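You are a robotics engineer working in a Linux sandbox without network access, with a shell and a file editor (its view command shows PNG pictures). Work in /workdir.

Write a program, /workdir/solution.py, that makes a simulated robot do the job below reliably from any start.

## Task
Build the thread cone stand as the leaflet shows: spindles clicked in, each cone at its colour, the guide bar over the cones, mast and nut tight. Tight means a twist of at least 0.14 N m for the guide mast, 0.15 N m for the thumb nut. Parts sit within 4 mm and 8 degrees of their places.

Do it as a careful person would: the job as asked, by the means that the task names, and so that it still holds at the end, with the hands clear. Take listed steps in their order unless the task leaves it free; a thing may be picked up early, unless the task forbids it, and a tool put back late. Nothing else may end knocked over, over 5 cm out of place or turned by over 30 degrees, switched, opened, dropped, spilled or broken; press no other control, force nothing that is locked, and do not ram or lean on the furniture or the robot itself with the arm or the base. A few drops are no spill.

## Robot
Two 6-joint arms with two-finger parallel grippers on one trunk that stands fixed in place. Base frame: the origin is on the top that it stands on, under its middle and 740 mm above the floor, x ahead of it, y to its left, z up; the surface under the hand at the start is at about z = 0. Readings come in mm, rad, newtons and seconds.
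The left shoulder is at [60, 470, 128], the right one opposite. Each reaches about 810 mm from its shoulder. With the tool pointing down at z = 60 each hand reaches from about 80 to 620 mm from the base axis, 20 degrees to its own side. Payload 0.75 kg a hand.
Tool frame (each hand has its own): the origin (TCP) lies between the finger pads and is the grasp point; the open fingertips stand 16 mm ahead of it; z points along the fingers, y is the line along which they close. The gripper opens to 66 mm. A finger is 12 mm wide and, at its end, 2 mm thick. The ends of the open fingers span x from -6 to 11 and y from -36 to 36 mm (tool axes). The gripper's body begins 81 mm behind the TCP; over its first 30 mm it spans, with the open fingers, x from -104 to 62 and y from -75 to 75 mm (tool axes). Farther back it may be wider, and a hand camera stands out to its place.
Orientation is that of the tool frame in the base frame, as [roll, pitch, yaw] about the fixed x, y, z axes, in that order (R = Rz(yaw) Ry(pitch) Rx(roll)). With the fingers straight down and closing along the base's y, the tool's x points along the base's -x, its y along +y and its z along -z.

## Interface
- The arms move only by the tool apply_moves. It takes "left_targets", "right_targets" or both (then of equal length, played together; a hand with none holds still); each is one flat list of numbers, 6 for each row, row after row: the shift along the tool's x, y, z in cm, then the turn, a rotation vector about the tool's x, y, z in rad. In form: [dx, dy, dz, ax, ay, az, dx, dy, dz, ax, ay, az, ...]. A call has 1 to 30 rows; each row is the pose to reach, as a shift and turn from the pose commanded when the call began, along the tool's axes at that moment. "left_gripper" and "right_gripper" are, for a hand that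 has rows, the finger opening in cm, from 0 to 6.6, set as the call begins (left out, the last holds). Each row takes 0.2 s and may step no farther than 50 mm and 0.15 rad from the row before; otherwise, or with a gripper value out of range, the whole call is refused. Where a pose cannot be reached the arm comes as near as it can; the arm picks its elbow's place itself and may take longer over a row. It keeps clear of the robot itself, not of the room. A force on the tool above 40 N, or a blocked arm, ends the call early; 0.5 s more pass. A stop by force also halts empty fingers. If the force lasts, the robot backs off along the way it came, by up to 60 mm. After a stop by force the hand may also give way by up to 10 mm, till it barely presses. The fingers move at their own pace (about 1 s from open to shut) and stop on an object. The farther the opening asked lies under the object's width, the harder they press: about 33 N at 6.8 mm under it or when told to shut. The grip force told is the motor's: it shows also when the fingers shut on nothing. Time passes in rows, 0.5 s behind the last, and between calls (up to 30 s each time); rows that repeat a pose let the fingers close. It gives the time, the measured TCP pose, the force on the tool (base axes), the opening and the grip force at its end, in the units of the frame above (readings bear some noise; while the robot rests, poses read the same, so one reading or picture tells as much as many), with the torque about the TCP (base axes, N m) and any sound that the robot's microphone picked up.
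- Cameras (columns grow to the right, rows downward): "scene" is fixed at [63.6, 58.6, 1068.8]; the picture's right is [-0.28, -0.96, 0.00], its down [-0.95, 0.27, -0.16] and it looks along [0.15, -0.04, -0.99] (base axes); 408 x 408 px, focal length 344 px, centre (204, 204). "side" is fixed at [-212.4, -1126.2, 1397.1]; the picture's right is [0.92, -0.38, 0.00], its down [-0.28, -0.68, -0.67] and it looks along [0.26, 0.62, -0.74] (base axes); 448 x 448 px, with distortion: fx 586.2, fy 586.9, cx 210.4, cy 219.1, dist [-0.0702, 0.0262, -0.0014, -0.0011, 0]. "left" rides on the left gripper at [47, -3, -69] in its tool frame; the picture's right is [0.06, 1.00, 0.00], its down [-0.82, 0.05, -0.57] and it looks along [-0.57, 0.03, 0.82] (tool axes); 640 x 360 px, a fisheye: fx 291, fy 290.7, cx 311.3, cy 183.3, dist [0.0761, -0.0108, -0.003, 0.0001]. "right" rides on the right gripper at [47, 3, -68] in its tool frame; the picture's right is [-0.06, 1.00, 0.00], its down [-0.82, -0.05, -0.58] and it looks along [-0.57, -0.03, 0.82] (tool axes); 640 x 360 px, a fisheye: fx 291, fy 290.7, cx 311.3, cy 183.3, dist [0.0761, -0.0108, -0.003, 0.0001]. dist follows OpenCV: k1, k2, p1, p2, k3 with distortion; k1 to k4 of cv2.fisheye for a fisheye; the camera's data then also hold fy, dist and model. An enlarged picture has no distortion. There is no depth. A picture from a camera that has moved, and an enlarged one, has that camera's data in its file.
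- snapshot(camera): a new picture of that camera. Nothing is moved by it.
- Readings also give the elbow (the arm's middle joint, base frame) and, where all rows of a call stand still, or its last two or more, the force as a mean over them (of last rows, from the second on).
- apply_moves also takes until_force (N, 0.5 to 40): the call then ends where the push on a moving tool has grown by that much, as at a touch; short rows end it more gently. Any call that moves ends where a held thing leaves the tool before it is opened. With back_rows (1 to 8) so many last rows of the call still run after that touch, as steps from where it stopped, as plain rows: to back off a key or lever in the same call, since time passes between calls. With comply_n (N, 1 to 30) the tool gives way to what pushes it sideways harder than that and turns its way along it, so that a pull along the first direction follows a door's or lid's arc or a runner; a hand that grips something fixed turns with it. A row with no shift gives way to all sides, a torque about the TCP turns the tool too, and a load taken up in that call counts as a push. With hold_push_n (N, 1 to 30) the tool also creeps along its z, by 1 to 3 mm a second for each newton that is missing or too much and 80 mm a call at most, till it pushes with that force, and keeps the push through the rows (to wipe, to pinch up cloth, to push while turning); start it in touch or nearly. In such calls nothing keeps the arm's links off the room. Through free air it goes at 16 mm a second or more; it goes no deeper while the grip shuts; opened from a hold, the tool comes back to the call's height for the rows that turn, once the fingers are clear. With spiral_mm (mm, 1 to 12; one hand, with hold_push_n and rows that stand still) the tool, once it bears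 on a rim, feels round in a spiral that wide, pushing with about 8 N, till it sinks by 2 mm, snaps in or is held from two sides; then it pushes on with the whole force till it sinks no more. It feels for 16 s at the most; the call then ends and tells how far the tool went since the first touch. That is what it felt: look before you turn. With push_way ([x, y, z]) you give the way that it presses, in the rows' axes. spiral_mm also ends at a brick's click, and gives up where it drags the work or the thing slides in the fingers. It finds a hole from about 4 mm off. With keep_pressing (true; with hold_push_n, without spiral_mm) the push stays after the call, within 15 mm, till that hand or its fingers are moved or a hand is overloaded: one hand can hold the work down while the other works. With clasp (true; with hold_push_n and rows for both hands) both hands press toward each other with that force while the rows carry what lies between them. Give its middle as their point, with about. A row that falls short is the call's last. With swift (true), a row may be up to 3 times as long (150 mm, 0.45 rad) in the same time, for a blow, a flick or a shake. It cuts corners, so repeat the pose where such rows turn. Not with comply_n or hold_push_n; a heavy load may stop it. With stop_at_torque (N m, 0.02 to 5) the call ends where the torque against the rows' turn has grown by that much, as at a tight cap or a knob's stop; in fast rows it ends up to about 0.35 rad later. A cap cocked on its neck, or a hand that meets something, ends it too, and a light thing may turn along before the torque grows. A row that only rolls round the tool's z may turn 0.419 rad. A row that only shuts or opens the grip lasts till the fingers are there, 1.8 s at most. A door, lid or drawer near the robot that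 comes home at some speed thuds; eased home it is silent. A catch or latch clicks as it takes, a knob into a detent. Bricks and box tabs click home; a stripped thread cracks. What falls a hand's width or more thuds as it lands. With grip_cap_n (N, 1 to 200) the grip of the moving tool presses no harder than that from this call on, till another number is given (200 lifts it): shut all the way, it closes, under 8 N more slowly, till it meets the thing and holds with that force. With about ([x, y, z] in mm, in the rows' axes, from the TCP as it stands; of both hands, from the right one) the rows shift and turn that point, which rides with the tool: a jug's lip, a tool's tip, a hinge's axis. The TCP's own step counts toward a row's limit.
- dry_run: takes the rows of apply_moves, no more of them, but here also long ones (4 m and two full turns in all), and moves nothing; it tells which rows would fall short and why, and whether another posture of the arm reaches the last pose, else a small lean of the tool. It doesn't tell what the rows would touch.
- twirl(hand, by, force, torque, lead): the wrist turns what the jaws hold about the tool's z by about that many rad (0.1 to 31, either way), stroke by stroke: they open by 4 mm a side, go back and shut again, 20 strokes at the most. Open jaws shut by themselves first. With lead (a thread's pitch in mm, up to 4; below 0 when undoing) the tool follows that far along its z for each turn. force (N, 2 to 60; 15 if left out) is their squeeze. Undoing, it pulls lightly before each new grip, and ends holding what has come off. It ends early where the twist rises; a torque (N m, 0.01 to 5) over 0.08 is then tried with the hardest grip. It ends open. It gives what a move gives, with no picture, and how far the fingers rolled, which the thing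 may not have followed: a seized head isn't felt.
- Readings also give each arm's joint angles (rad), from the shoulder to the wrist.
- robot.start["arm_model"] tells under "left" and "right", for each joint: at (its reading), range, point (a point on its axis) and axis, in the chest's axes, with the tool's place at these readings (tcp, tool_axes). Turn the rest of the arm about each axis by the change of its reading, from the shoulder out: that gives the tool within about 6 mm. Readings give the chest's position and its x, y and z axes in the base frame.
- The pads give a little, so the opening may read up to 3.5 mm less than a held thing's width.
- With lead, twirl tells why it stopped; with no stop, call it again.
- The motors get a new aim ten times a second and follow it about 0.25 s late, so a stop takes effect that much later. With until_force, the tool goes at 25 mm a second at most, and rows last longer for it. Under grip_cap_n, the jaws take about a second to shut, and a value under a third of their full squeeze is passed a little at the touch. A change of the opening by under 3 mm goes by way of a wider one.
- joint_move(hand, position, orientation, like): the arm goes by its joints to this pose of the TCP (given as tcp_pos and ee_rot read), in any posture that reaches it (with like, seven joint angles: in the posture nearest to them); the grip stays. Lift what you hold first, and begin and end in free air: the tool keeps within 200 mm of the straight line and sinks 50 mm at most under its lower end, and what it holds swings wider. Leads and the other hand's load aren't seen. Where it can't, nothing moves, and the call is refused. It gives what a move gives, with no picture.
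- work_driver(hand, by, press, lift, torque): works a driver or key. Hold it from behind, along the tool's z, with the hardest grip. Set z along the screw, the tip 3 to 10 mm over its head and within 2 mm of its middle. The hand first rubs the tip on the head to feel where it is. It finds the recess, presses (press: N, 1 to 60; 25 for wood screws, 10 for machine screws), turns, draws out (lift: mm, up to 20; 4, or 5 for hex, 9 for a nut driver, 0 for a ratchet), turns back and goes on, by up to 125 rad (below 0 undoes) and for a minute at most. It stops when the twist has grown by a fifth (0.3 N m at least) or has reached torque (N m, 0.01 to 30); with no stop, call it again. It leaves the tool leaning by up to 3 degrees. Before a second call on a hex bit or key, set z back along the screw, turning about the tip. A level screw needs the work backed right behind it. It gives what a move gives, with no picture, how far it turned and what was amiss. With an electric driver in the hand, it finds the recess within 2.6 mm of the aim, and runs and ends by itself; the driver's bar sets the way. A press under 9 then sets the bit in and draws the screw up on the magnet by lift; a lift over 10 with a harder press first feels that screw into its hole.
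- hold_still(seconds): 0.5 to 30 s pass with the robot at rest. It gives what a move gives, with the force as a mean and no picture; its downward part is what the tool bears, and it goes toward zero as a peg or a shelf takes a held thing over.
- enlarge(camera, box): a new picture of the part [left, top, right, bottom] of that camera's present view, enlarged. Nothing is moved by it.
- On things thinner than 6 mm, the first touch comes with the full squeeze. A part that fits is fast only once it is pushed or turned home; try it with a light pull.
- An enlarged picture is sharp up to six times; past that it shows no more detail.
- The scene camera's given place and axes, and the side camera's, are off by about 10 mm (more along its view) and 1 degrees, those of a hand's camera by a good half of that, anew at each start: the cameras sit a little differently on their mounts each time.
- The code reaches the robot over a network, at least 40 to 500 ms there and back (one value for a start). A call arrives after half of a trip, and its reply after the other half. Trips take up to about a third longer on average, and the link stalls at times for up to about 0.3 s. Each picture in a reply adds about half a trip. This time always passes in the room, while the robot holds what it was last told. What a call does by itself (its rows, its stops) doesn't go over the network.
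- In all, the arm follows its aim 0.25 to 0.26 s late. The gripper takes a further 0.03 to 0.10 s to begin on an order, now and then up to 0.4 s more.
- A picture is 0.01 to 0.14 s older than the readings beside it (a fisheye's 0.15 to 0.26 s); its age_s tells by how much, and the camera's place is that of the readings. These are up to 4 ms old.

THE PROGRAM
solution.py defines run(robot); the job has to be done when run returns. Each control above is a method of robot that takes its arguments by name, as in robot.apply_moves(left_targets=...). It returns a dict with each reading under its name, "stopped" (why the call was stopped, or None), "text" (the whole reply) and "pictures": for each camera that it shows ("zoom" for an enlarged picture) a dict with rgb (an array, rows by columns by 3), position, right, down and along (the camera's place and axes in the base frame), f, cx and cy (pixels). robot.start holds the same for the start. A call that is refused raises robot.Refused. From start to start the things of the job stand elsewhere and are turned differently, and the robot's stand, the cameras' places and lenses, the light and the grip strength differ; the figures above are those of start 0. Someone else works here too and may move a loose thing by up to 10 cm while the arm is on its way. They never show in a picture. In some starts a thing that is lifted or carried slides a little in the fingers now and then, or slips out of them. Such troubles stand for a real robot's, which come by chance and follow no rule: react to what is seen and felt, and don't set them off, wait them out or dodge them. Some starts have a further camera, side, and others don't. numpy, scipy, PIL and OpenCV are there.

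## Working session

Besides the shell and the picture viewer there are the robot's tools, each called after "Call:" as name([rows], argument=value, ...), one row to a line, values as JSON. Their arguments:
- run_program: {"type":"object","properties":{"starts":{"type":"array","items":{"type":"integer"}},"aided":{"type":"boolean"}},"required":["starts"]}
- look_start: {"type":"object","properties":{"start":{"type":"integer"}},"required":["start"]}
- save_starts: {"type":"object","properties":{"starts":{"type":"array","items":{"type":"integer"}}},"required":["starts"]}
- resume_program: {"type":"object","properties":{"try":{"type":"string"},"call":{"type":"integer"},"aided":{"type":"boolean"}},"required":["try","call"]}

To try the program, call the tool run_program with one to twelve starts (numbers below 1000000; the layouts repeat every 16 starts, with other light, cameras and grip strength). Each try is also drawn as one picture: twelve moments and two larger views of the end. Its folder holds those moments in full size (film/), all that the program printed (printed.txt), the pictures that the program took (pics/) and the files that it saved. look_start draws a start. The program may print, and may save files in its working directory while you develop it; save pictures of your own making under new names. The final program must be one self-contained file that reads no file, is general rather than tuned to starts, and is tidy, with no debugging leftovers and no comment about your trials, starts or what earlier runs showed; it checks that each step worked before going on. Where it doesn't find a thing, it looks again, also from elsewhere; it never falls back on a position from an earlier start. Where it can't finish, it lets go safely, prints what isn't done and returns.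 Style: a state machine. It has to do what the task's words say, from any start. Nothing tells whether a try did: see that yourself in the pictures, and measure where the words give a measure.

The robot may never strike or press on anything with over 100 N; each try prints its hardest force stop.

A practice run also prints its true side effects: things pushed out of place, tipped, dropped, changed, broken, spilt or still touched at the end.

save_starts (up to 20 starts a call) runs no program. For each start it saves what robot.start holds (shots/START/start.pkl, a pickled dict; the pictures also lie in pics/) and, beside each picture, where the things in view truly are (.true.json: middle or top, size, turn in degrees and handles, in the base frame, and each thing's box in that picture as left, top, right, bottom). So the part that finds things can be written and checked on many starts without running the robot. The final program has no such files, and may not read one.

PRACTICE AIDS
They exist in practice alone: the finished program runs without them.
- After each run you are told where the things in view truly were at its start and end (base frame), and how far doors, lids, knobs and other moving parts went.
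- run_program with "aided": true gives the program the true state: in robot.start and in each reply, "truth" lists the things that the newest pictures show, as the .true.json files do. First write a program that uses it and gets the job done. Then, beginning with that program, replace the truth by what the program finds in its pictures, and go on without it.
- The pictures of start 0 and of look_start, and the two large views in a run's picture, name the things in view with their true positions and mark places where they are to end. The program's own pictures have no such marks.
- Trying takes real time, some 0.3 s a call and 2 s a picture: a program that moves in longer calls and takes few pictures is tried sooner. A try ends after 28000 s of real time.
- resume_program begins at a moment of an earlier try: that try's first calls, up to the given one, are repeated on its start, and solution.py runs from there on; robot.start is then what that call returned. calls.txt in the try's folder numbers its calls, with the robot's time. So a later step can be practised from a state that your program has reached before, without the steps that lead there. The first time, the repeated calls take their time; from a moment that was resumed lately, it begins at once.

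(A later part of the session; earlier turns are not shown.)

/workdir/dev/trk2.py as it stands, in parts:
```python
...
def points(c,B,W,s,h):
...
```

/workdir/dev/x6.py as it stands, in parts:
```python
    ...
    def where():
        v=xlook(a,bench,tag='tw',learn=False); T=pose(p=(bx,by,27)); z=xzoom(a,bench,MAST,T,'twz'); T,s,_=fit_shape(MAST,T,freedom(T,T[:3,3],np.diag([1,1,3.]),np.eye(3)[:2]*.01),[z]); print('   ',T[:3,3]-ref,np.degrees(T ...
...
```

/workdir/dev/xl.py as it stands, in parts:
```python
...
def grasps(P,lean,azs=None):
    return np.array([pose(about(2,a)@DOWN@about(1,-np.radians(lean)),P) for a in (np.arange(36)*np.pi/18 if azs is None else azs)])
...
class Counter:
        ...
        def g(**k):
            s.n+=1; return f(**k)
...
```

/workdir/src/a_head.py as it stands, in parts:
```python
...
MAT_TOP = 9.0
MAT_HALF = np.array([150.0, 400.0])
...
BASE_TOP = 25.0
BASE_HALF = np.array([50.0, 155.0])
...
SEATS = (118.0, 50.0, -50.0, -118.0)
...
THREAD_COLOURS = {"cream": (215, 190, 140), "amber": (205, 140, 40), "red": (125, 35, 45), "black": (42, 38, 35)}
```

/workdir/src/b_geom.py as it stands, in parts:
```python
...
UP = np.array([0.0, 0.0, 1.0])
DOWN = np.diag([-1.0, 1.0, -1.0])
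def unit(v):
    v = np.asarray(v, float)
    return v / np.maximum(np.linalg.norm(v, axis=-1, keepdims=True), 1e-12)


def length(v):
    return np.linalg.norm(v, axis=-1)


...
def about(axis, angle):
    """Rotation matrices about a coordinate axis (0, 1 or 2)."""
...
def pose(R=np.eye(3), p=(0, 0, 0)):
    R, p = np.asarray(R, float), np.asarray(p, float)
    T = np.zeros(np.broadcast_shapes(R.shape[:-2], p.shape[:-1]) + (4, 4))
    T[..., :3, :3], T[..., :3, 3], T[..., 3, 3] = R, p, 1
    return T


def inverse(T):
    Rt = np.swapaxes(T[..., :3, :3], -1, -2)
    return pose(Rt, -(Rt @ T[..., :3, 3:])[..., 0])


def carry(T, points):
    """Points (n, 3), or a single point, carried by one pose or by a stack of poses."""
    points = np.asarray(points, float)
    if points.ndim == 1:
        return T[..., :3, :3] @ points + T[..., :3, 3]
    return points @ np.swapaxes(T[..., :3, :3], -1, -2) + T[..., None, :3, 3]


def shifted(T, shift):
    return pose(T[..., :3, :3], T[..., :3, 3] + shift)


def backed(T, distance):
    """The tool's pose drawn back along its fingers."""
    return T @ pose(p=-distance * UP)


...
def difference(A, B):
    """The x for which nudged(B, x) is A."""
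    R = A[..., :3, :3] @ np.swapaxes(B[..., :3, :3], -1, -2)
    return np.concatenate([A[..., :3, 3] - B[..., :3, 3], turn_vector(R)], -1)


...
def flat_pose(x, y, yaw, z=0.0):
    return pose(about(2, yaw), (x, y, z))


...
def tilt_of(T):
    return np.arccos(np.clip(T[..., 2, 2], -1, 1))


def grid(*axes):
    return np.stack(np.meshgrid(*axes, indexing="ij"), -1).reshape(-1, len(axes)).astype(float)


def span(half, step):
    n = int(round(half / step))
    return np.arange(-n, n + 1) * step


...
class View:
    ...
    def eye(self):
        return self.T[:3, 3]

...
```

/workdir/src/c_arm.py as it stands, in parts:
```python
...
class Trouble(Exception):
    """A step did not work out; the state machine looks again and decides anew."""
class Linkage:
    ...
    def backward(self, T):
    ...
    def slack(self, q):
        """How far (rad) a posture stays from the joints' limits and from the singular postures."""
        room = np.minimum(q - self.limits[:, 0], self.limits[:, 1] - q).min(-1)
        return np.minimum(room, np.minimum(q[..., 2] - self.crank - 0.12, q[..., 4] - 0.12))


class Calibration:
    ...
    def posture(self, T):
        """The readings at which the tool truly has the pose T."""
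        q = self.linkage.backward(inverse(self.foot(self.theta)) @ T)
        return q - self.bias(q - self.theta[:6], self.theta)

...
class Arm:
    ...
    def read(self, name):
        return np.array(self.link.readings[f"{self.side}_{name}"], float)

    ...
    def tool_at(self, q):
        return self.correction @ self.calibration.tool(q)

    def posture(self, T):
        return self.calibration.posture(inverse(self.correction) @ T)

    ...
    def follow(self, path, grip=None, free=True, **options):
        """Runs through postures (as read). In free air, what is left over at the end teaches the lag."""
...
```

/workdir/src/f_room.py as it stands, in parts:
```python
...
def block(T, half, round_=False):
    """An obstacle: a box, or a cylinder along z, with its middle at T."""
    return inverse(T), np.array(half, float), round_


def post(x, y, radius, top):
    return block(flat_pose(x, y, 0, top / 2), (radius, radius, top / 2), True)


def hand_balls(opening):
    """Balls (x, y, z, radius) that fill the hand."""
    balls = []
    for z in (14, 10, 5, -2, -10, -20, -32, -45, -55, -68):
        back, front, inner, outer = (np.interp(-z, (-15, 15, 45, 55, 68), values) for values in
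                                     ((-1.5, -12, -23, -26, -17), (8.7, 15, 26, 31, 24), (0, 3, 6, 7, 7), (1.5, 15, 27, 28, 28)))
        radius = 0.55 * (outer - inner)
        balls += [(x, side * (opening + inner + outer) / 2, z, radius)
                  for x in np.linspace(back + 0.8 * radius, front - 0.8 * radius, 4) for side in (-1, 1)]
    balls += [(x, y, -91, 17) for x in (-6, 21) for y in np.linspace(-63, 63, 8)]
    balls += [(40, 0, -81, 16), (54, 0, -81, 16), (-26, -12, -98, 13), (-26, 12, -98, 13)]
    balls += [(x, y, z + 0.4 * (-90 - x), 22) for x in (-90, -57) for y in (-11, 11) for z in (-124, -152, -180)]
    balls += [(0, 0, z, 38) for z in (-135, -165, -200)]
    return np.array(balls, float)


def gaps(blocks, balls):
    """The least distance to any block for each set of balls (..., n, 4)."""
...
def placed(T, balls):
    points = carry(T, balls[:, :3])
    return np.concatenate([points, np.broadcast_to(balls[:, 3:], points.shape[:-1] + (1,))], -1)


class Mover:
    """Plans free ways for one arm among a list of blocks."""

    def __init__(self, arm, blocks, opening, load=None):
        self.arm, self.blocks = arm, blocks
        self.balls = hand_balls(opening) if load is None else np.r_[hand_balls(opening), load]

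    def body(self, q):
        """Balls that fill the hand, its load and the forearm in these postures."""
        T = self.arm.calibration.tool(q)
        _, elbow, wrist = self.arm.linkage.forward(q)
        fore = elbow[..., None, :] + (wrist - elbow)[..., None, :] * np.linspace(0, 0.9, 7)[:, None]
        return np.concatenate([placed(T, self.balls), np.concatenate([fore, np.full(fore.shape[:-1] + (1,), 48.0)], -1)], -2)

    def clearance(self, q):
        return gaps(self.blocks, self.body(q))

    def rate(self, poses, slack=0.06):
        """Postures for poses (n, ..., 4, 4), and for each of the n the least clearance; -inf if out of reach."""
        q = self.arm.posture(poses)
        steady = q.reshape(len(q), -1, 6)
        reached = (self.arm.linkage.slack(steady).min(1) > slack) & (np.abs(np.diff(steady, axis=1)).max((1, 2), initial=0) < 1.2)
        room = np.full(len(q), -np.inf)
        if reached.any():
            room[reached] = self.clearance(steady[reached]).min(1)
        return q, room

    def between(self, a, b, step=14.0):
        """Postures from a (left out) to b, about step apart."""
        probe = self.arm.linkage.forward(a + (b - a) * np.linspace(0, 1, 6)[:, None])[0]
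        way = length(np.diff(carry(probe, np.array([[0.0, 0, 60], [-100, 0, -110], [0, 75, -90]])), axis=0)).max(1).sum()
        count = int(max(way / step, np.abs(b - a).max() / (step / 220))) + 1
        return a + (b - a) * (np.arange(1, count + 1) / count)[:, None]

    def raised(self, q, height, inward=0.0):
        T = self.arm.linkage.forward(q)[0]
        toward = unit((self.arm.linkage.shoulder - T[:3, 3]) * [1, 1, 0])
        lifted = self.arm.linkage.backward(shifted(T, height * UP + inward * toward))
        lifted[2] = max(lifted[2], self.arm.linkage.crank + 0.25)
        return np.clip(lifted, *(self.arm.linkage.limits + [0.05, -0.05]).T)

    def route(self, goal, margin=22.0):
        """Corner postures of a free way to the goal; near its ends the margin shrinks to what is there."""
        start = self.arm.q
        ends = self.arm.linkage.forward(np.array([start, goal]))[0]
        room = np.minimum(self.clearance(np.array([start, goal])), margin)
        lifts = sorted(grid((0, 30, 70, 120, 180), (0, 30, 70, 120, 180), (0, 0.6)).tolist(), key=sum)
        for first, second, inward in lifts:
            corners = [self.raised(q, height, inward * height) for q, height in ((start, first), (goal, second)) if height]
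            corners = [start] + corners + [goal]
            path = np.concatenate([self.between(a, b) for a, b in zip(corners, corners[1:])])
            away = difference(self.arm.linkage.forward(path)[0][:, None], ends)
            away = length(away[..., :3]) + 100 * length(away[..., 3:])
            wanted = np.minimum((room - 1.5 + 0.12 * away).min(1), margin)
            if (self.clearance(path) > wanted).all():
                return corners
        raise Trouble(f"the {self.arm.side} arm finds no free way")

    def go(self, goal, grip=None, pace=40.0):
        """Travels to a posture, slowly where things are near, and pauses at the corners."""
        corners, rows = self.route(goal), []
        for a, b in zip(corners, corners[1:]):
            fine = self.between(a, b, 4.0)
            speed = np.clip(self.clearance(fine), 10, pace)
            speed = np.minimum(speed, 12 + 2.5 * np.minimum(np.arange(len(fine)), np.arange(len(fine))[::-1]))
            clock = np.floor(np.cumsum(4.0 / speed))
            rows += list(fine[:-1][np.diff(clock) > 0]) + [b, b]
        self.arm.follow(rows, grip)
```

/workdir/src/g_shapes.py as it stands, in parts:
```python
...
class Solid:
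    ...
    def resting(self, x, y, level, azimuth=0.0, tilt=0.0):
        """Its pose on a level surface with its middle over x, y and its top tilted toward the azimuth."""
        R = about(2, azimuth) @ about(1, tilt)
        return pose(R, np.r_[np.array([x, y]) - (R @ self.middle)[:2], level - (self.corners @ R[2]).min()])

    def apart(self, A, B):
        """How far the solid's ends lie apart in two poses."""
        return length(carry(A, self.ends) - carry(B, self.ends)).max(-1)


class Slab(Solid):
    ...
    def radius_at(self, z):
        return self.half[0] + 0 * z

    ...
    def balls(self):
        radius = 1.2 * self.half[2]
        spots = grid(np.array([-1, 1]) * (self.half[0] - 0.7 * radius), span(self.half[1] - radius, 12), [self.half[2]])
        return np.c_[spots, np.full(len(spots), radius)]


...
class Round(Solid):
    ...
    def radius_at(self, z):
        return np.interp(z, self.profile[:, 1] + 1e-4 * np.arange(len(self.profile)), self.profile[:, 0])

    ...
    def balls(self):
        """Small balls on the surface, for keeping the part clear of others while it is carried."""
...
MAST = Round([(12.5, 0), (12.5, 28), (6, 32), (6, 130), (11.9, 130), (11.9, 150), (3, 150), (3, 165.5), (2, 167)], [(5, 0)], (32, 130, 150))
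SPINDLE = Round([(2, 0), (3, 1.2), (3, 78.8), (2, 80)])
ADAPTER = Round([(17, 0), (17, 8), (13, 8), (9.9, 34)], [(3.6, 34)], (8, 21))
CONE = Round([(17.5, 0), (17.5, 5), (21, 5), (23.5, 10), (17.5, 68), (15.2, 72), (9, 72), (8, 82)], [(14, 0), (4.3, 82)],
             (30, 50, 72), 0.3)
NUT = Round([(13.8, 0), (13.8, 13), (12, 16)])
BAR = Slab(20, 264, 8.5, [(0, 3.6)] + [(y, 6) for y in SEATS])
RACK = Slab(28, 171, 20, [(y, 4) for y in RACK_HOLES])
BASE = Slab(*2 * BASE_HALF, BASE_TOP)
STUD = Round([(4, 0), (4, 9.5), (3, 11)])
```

View /workdir/tmp/a.png

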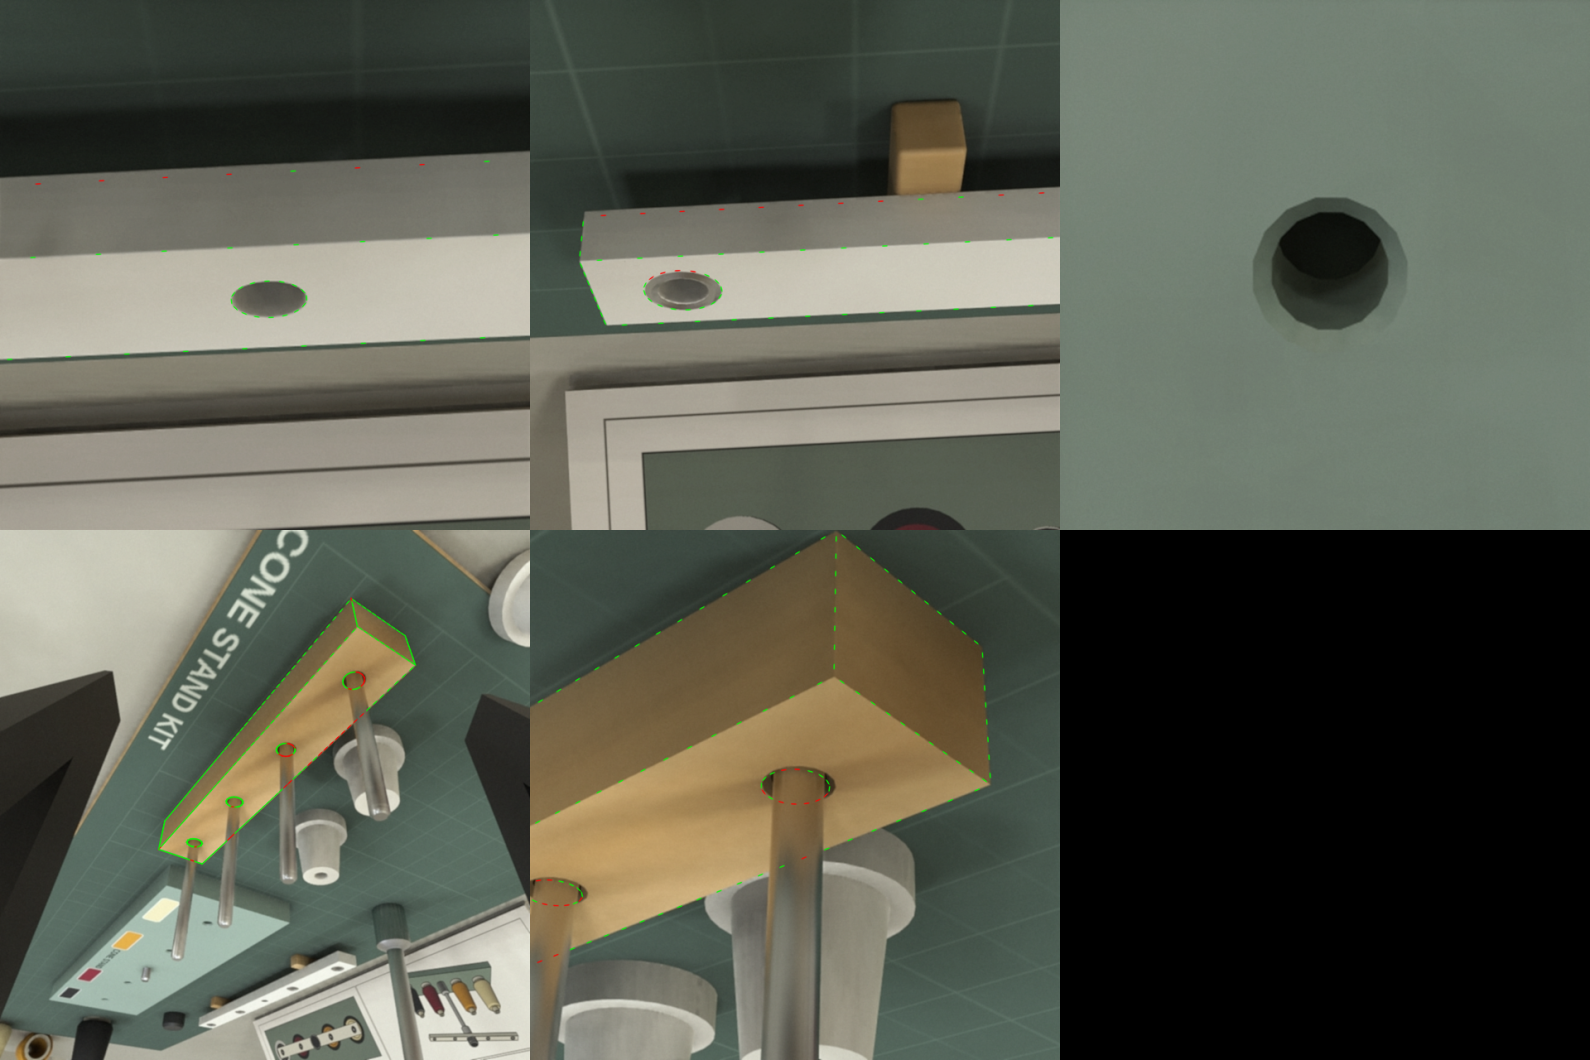

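```bash
cd /workdir && sed -i 's/BAR = Slab(20, 264, 8.5, \[(0, 3.6)\]/BAR = Slab(20, 264, 9, [(0, 3.5)]/' src/g_shapes.py && python - <<'E'
s=open('src/f_room.py').read()
i=s.index('class Mover:')
s=s[:i]+'''class Mover:
    """Plans free ways for one arm among a list of blocks."""

    def __init__(self, arm, blocks, opening, load=None):
        self.arm, self.blocks = arm, blocks
        self.balls = hand_balls(opening) if load is None else np.r_[hand_balls(opening), load]

    def body(self, q):
        """Balls that fill the hand, its load and the forearm in these postures."""
        _, elbow, wrist = self.arm.linkage.forward(q + self.arm.calibration.theta[:6])
        fore = elbow[..., None, :] + (wrist - elbow)[..., None, :] * np.linspace(0, 0.9, 7)[:, None]
        fore = np.concatenate([fore + self.arm.calibration.theta[10:13], np.full(fore.shape[:-1] + (1,), 45.0)], -1)
        return np.concatenate([placed(self.arm.tool_at(q), self.balls), fore], -2)

    def clearance(self, q):
        return gaps(self.blocks, self.body(q))

    def rate(self, poses, least=0.8):
        """A cost for each of n short runs of poses (n, k, 4, 4); infinite if it is out of reach or blocked."""
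        q = self.arm.posture(poses)
        reached = (self.arm.linkage.slack(q).min(1) > 0.07) & (np.abs(np.diff(q, axis=1)).max((1, 2), initial=0) < 0.7)
        room = np.full(len(q), -np.inf)
        if reached.any():
            room[reached] = self.clearance(q[reached]).min(1)
        _, _, elbow, roll, pitch, spin = np.moveaxis(np.abs(q), -1, 0)
        strain = 25 * np.maximum(1.15 - elbow, 0) + 4 * roll + 25 * np.maximum(0.6 - pitch, 0) + 5 * np.maximum(spin - 2.4, 0)
        return np.where(room > least, strain.max(1) + 60 / (2 + np.clip(room, 0, 25)), np.inf)

    def between(self, a, b, step=14.0):
        """Postures from a (left out) to b, about step apart."""
        probe = self.arm.linkage.forward(a + (b - a) * np.linspace(0, 1, 6)[:, None])[0]
        extremes = self.balls[np.r_[self.balls[:, :3].argmin(0), self.balls[:, :3].argmax(0)], :3]
        way = length(np.diff(carry(probe, extremes), axis=0)).max(1).sum()
        count = int(max(way / step, np.abs(b - a).max() / (step / 220))) + 1
        return a + (b - a) * (np.arange(1, count + 1) / count)[:, None]

    def raised(self, q, height, inward=0.0, back=0.0):
        T = backed(self.arm.linkage.forward(q)[0], back)
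        toward = unit((self.arm.linkage.shoulder - T[:3, 3]) * [1, 1, 0])
        lifted = self.arm.linkage.backward(shifted(T, height * UP + inward * toward))
        lifted[2] = max(lifted[2], self.arm.linkage.crank + 0.25)
        return np.clip(lifted, *(self.arm.linkage.limits + [0.05, -0.05]).T)

    def route(self, goal):
        """Corner postures of a free way to the goal; near its ends the margin shrinks to what is there."""
        ends = np.array([self.arm.q, goal])
        poses, room = self.arm.linkage.forward(ends)[0], self.clearance(ends)
        lifts = [(0, 0, 0), (30, 0, 0), (65, 0, 0), (0, 0, 60), (65, 40, 0), (110, 0, 0), (60, 0, 70), (110, 70, 0),
                 (160, 40, 0), (160, 120, 0), (120, 40, 80), (220, 150, 0)]
        stops = [[[q] if not any(lift) else [q, self.raised(q, *lift)] for lift in lifts] for q in ends]
        for q, choices in zip(ends, stops):
            choices += [[q, self.raised(q, *first), self.raised(q, *lifts[-1])] for first in lifts[2:6]]
        ways = [first + second[::-1] for first in stops[0] for second in stops[1]]
        ways.sort(key=lambda way: length(np.diff(self.arm.linkage.forward(np.array(way))[0][:, :3, 3], axis=0)).sum()
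                  + 40 * len(way) + 30 * np.abs(np.diff(way, axis=0))[:, 3:].max(1).sum())
        legs = {}

        def free(a, b, margin):
            key = (a.tobytes(), b.tobytes())
            if key not in legs:
                path = self.between(a, b)
                away = difference(self.arm.linkage.forward(path)[0][:, None], poses)
                legs[key] = self.clearance(path), length(away[..., :3]) + 100 * length(away[..., 3:])
            clearance, away = legs[key]
            return (clearance > np.minimum((room - 2 + 0.006 * margin * away).min(1), margin)).all()

        for margin in (22, 13, 7):
            for way in ways:
                pairs = list(zip(way, way[1:]))
                if all(free(a, b, margin) for a, b in pairs[:1] + pairs[:0:-1]):
                    return way
        raise Trouble(f"the {self.arm.side} arm finds no free way")

    def go(self, goal, grip=None, pace=40.0):
        """Travels to a posture, slowly where things are near, and pauses at the corners."""
        corners, rows = self.route(goal), []
        for a, b in zip(corners, corners[1:]):
            fine = self.between(a, b, 4.0)
            speed = np.clip(self.clearance(fine), 10, pace)
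            speed = np.minimum(speed, 12 + 2.5 * np.minimum(np.arange(len(fine)), np.arange(len(fine))[::-1]))
            clock = np.floor(np.cumsum(4.0 / speed))
            rows += list(fine[:-1][np.diff(clock) > 0]) + [b, b]
        self.arm.follow(rows, grip)
'''
s=s.replace('''    """Balls (x, y, z, radius) that fill the hand."""''','''    """Balls (x, y, z, radius) that fill the hand, with some margin everywhere but at the fingertips."""''')
s=s.replace('''    return np.array(balls, float)


def gaps''','''    balls = np.array(balls, float)
    balls[:, 3] += np.clip((5 - balls[:, 2]) / 15, 0, 3)
    return balls


def gaps''')
open('src/f_room.py','w').write(s)
E
cat > src/h_layout.py <<'E'


# ---------------------------------------------------------------- the parts and where they are

PAD = np.array([1.5, 0.0, 6.0])
TIP_CORNERS = np.array([(-1.3, 0.0, 15.3), (8.6, 0.0, 15.3)])
BACK_OFF = 45.0


class Grasp:
    """A way to hold a part: the pads at a height on its axis, the fingers leaning off that axis.
    A bite limits how far the fingertips reach past the axis, for thin parts that lie."""

    def __init__(self, shape, height, lean, cost, bite=np.inf, pad=PAD):
        self.height, self.lean, self.cost = height, np.radians(lean), cost
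        T = pose(DOWN @ about(1, -self.lean), height * UP) @ pose(p=-pad)
        forward = np.sign(T[0, 2])
        T[0, 3] -= forward * max((carry(T, TIP_CORNERS)[:, 0] * forward).max() - bite, 0)
        self.T = flat_pose(0, 0, np.pi / 2) @ T
        self.pad = carry(inverse(self.T), height * UP)
        self.width = 2 * shape.radius_at(np.clip(height + span(8, 1), 0.1, shape.height - 0.1)).max()
        self.opening = min(self.width + 18, 66.0)
        run = np.array([backed(self.T, distance) for distance in (0, 15, 30)])
        self.possible = gaps(shape.blocks(np.eye(4)), placed(run, hand_balls(self.opening))).min() > 1


class Kind:
    """One sort of part. Its foot meets the stand at the height entry and ends at the height rest."""

    def __init__(self, name, shape, lying, balance, entry, rest, grasps, guide=None):
        self.name, self.shape, self.lying, self.balance = name, shape, np.radians(lying), balance
        self.entry, self.rest, self.guide = entry, rest, guide
        self.grasps = [grasp for grasp in (Grasp(shape, *style) for style in grasps) if grasp.possible]


def styles(height, costs, *more):
    return [(height, lean, cost, *more) for lean, cost in costs.items()]


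ON_AXIS = np.array([0.0, 0.0, 6.0])
ANY_LEAN = {0: 2, 15: 0, 30: 1, 45: 4, 60: 9, -15: 3, -30: 5, -45: 7, -60: 12}
OVERTURNING = {lean: 10 for lean in (90, 120, 135, 150, -90, -120, -135, -150)}
KINDS = {kind.name: kind for kind in (
    Kind("mast", MAST, 90.3, 73, 36.0, BASE_TOP,
         styles(140, {0: 0, 15: 2, 30: 5, 45: 9, -15: 4}) + styles(85, {45: 12, 60: 12, -45: 14, -60: 14})),
    Kind("spindle", SPINDLE, 90, 40, BASE_TOP, 14.0,
         styles(54, {20: 2, 30: 0, 45: 3, 60: 8}) + styles(44, {35: 12, 45: 12, 60: 14, -45: 18}, 1.8)),
    Kind("adapter", ADAPTER, 105.3, 13, 94.0, BASE_TOP, styles(23, ANY_LEAN) + styles(16, OVERTURNING), "spindle"),
    Kind("cone", CONE, 95.9, 36, 94.0, 33.0, styles(56, ANY_LEAN) + styles(40, {45: 8, 60: 10, -45: 10, -60: 12, 90: 10})),
    Kind("bar", BAR, 90, 4.5, 192.0, 175.0, styles(11.5, {0: 0}) + styles(12.5, {12: 3, -12: 3, 25: 8, -25: 8}), "mast"),
    Kind("nut", NUT, 90, 9, 192.0, 184.0,
         styles(12, {0: 0}, np.inf, ON_AXIS) + styles(11, {30: 20, 45: 20, -45: 20}) + styles(6, OVERTURNING), "mast"))}
KIT = {"mast": 1, "spindle": 4, "adapter": 4, "cone": 4, "bar": 1, "nut": 1}


class Part:
    """A part of the kit. Its pose T is None while it is lost; its seat is None while it is loose."""

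    def __init__(self, kind, colour=None):
        self.kind, self.shape, self.colour = kind, kind.shape, colour
        self.T = self.seat = None
        self.doubt = 3.0
        self.failures = 0

    def __str__(self):
        return f"{self.colour} cone" if self.colour else self.kind.name


class Seat:
    """A place on the stand, with the part that has been put there."""

    def __init__(self, kind, y, colour=None):
        self.kind, self.y, self.colour = kind, y, colour
        self.part = None
        self.done = False

    def __str__(self):
        return f"{self.colour + ' ' if self.colour else ''}{self.kind.name}" + (f" at {self.y:+.0f} mm" if self.y else "")


class Layout(Bench):
    """All that is known to stand on the table."""

    def __init__(self, shoulders):
        super().__init__()
        self.shoulders = shoulders
        self.parts = [Part(KINDS[name]) for name, count in KIT.items() if name != "cone" for _ in range(count)]
        self.parts += [Part(KINDS["cone"], colour) for colour in THREAD_COLOURS]
        self.seats = []
        self.rack = self.rests = None
        self.clutter = []

    def list_seats(self, colours):
        """The seats in the leaflet's order of steps; colours are those of the labels, by seat."""
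        self.seats = [Seat(KINDS["mast"], 0)]
        self.seats += [Seat(KINDS[name], y) for name in ("spindle", "adapter") for y in sorted(SEATS)]
        self.seats += [Seat(KINDS["cone"], y, colours[y]) for y in sorted(SEATS, key=abs)]
        self.seats += [Seat(KINDS["bar"], 0), Seat(KINDS["nut"], 0)]

    def seat_pose(self, seat, z=None):
        return self.base @ pose(p=(0, seat.y, seat.kind.rest if z is None else z))

    def move_base(self, base):
        for part in self.parts:
            if part.seat:
                part.T = base @ inverse(self.base) @ part.T
        self.base = base

    def level(self, points):
        """The height of the surface under the points."""
        on = [(np.abs(carry(inverse(T), points)[..., :2]) < half).all(-1) for T, half in ((self.base, BASE_HALF), (self.mat, MAT_HALF))]
        return np.select(on, [BASE_TOP, MAT_TOP], 0.0)

    def solids(self, but=None):
        solids = [(BASE, self.base), (STUD, shifted(self.base, BASE_TOP * UP))]
        solids += [(RACK, self.rack)] if self.rack is not None else []
        return solids + [(part.shape, part.T) for part in self.parts if part is not but and part.T is not None]

    def leaflet(self):
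        """The leaflet leans back from just behind the mat."""
        foot = self.mat @ pose(about(1, np.radians(27)), (MAT_HALF[0] + 20, 0, 0))
        return block(foot @ pose(p=(150, 0, 150)), (150, 330, 170))

    def blocks(self, but=None):
        blocks = [block(flat_pose(0, 0, 0, -50), (3000, 3000, 50)), block(self.mat, (*MAT_HALF, MAT_TOP)),
                  self.leaflet(), post(0, 0, 40, 1200), post(0, 0, 75, 30)]
        for x, y, _ in self.shoulders:
            blocks += [post(x, y, 112, 25), post(x, y, 82, 90), post(x, y, 62, 165)]
        if self.rests is not None:
            blocks.append(block(self.rests, (21, 95, 10)))
        return blocks + self.clutter + [b for shape, T in self.solids(but) for b in shape.blocks(T)]


# ---------------------------------------------------------------- choosing hands and grasps

class Transfer:
    """One hand takes a part to its seat or, if seat is None, to a resting pose on the way."""

    def __init__(self, hand, part, grasp, turn_, seat, goal):
        self.hand, self.part, self.grasp, self.seat, self.goal = hand, part, grasp, seat, goal
        self.grip = turn_ @ grasp.T


class Planner:
    """Finds grasps that are free both where a part is and where it goes."""

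    def __init__(self, layout, hands):
        self.layout, self.hands = layout, hands

    def rate(self, hand, part, T, grasps, rises, blocks):
        """The least cost of each grasp with the part at T, and the part's turn that gives it."""
        costs, turns = np.full(len(grasps), np.inf), [None] * len(grasps)
        for k, grasp in enumerate(grasps):
            tools = T @ part.shape.turns @ grasp.T
            slant = np.abs(tools[:, 2, 1])
            usable = np.nonzero((tools[:, 2, 2] < -0.45) & (slant < 0.4))[0]
            if len(usable):
                runs = np.stack([tools, backed(tools, BACK_OFF)] + [shifted(tools, rise * UP) for rise in rises], 1)[usable]
                cost = Mover(hand, blocks, grasp.opening).rate(runs) + 40 * slant[usable]
                costs[k] = cost.min() + 0.3 * abs(grasp.height - part.kind.balance) * np.sin(tilt_of(T))
                turns[k] = part.shape.turns[usable[cost.argmin()]]
        return costs, turns

    def at_rest(self, part, T):
        blocks = self.layout.blocks(part)
        return [self.rate(hand, part, T, part.kind.grasps, [30], blocks) for hand in self.hands]

    def at_seat(self, part, seat):
        kind, blocks = part.kind, self.layout.blocks(part)
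        drop = kind.entry - kind.rest
        costs = [self.rate(hand, part, self.layout.seat_pose(seat), kind.grasps, [drop / 2, drop + 22], blocks)[0] for hand in self.hands]
        return np.array(costs) + np.array([np.inf if kind.name == "nut" and grasp.lean else 0 for grasp in kind.grasps])

    def best(self, part, picks, places, seat, goal):
        """The cheapest transfer, and its cost."""
        total = np.array([costs for costs, _ in picks]) + places + [grasp.cost for grasp in part.kind.grasps]
        if part.failures:
            total += np.random.default_rng(part.failures).uniform(0, 5 * min(part.failures, 4), total.shape)
        h, k = np.unravel_index(total.argmin(), total.shape)
        if not np.isfinite(total[h, k]):
            return np.inf, None
        return total[h, k], Transfer(self.hands[h], part, part.kind.grasps[k], picks[h][1][k], seat, goal)

    def resting_poses(self, part, upright):
        """Free spots on the mat for setting the part down, those between the arms first."""
        layout = self.layout
        spots = carry(layout.mat, grid(span(120, 15), span(360, 20), [0.0]))
        blocks = layout.blocks(part)[2:]
        extent = part.shape.radius if upright else part.shape.reach
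        room = gaps(blocks, np.c_[spots[:, :2], np.full((len(spots), 2), (20.0, 0.0))][:, None]) - extent
        room = np.minimum(room, (MAT_HALF - np.abs(carry(inverse(layout.mat), spots)[:, :2])).min(1) + 8 - extent)
        reach = np.max([length(spots[:, :2] - shoulder[:2]) for shoulder in layout.shoulders], 0)
        chosen = []
        for i in np.argsort(reach - 2 * np.minimum(room, 30)):
            if room[i] > 12 and len(chosen) < 7 and all(length(spots[i] - other) > 50 for other in chosen):
                chosen.append(spots[i])
        if upright:
            return [part.shape.resting(x, y, MAT_TOP) for x, y, _ in chosen]
        return [part.shape.resting(x, y, MAT_TOP, azimuth, part.kind.lying) for x, y, _ in chosen[:3]
                for azimuth in np.arange(4) * np.pi / 2]

    def next_transfer(self, seats, parts):
        """The best transfer toward one of the seats, by way of a resting pose if there is no direct one."""
        pairs = [(seat, part) for seat in seats for part in parts if part.colour == seat.colour]
        picks = {part: self.at_rest(part, part.T) for part in {part for _, part in pairs}}
        places = {seat: self.at_seat(part, seat) for seat, part in dict(pairs).items()}
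        options = []
        for seat, part in pairs:
            cost, transfer = self.best(part, picks[part], places[seat], seat, None)
            options.append((cost + 8 * seats.index(seat) + 10 * part.failures, transfer))
        cost, transfer = min(options, key=lambda option: option[0])
        if cost < 75:
            return transfer
        pairs.sort(key=lambda pair: np.min([costs for costs, _ in picks[pair[1]]]) + 10 * pair[1].failures)
        for seat, part in pairs[:4]:
            upright = tilt_of(part.T) < 2.3 and part.kind.name != "spindle"
            for T in self.resting_poses(part, upright):
                there = self.at_rest(part, T)
                first, relay = self.best(part, picks[part], np.array([costs for costs, _ in there]), None, T)
                second = self.best(part, there, places[seat], seat, None)[0]
                if tilt_of(T) < tilt_of(part.T) - 1:
                    second = min(second, 150)
                options.append((max(first, second) + 25, relay))
            if min(cost for cost, _ in options) < 100:
                break
        cost, transfer = min(options, key=lambda option: option[0])
        if not np.isfinite(cost):
            raise Trouble(f"no hand can bring the {pairs[0][1]} to its seat")
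        return transfer
E
cd dev && python - <<'E'
from core import *
for k in KINDS.values(): print(k.name,[(g.height,round(np.degrees(g.lean)),round(g.opening)) for g in k.grasps])
E
```

```text
mast [(140, 0, 42), (140, 15, 42), (140, 30, 42), (140, 45, 42), (140, -15, 42), (85, 45, 30), (85, 60, 30), (85, -45, 30), (85, -60, 30)]
spindle [(54, 20, 24), (54, 30, 24), (54, 45, 24), (54, 60, 24), (44, 35, 24), (44, 45, 24), (44, 60, 24), (44, -45, 24)]
adapter [(23, 0, 42), (23, 15, 42), (23, 30, 42), (23, 45, 42), (23, 60, 42), (23, -15, 42), (23, -30, 42), (23, -45, 42), (23, -60, 42), (16, 90, 52), (16, 120, 52), (16, 135, 52), (16, 150, 52), (16, -90, 52), (16, -120, 52), (16, -135, 52), (16, -150, 52)]
cone [(56, 0, 57), (56, 15, 57), (56, 30, 57), (56, 45, 57), (56, 60, 57), (56, -15, 57), (56, -30, 57), (56, -45, 57), (56, -60, 57), (40, 45, 60), (40, 60, 60), (40, -45, 60), (40, -60, 60), (40, 90, 60)]
bar [(11.5, 0, 38), (12.5, 12, 38), (12.5, -12, 38), (12.5, 25, 38), (12.5, -25, 38)]
nut [(12, 0, 46), (11, 30, 46), (11, 45, 46), (11, -45, 46), (6, 90, 46), (6, 120, 46), (6, 135, 46), (6, 150, 46), (6, -90, 46), (6, -120, 46), (6, -135, 46), (6, -150, 46)]
```

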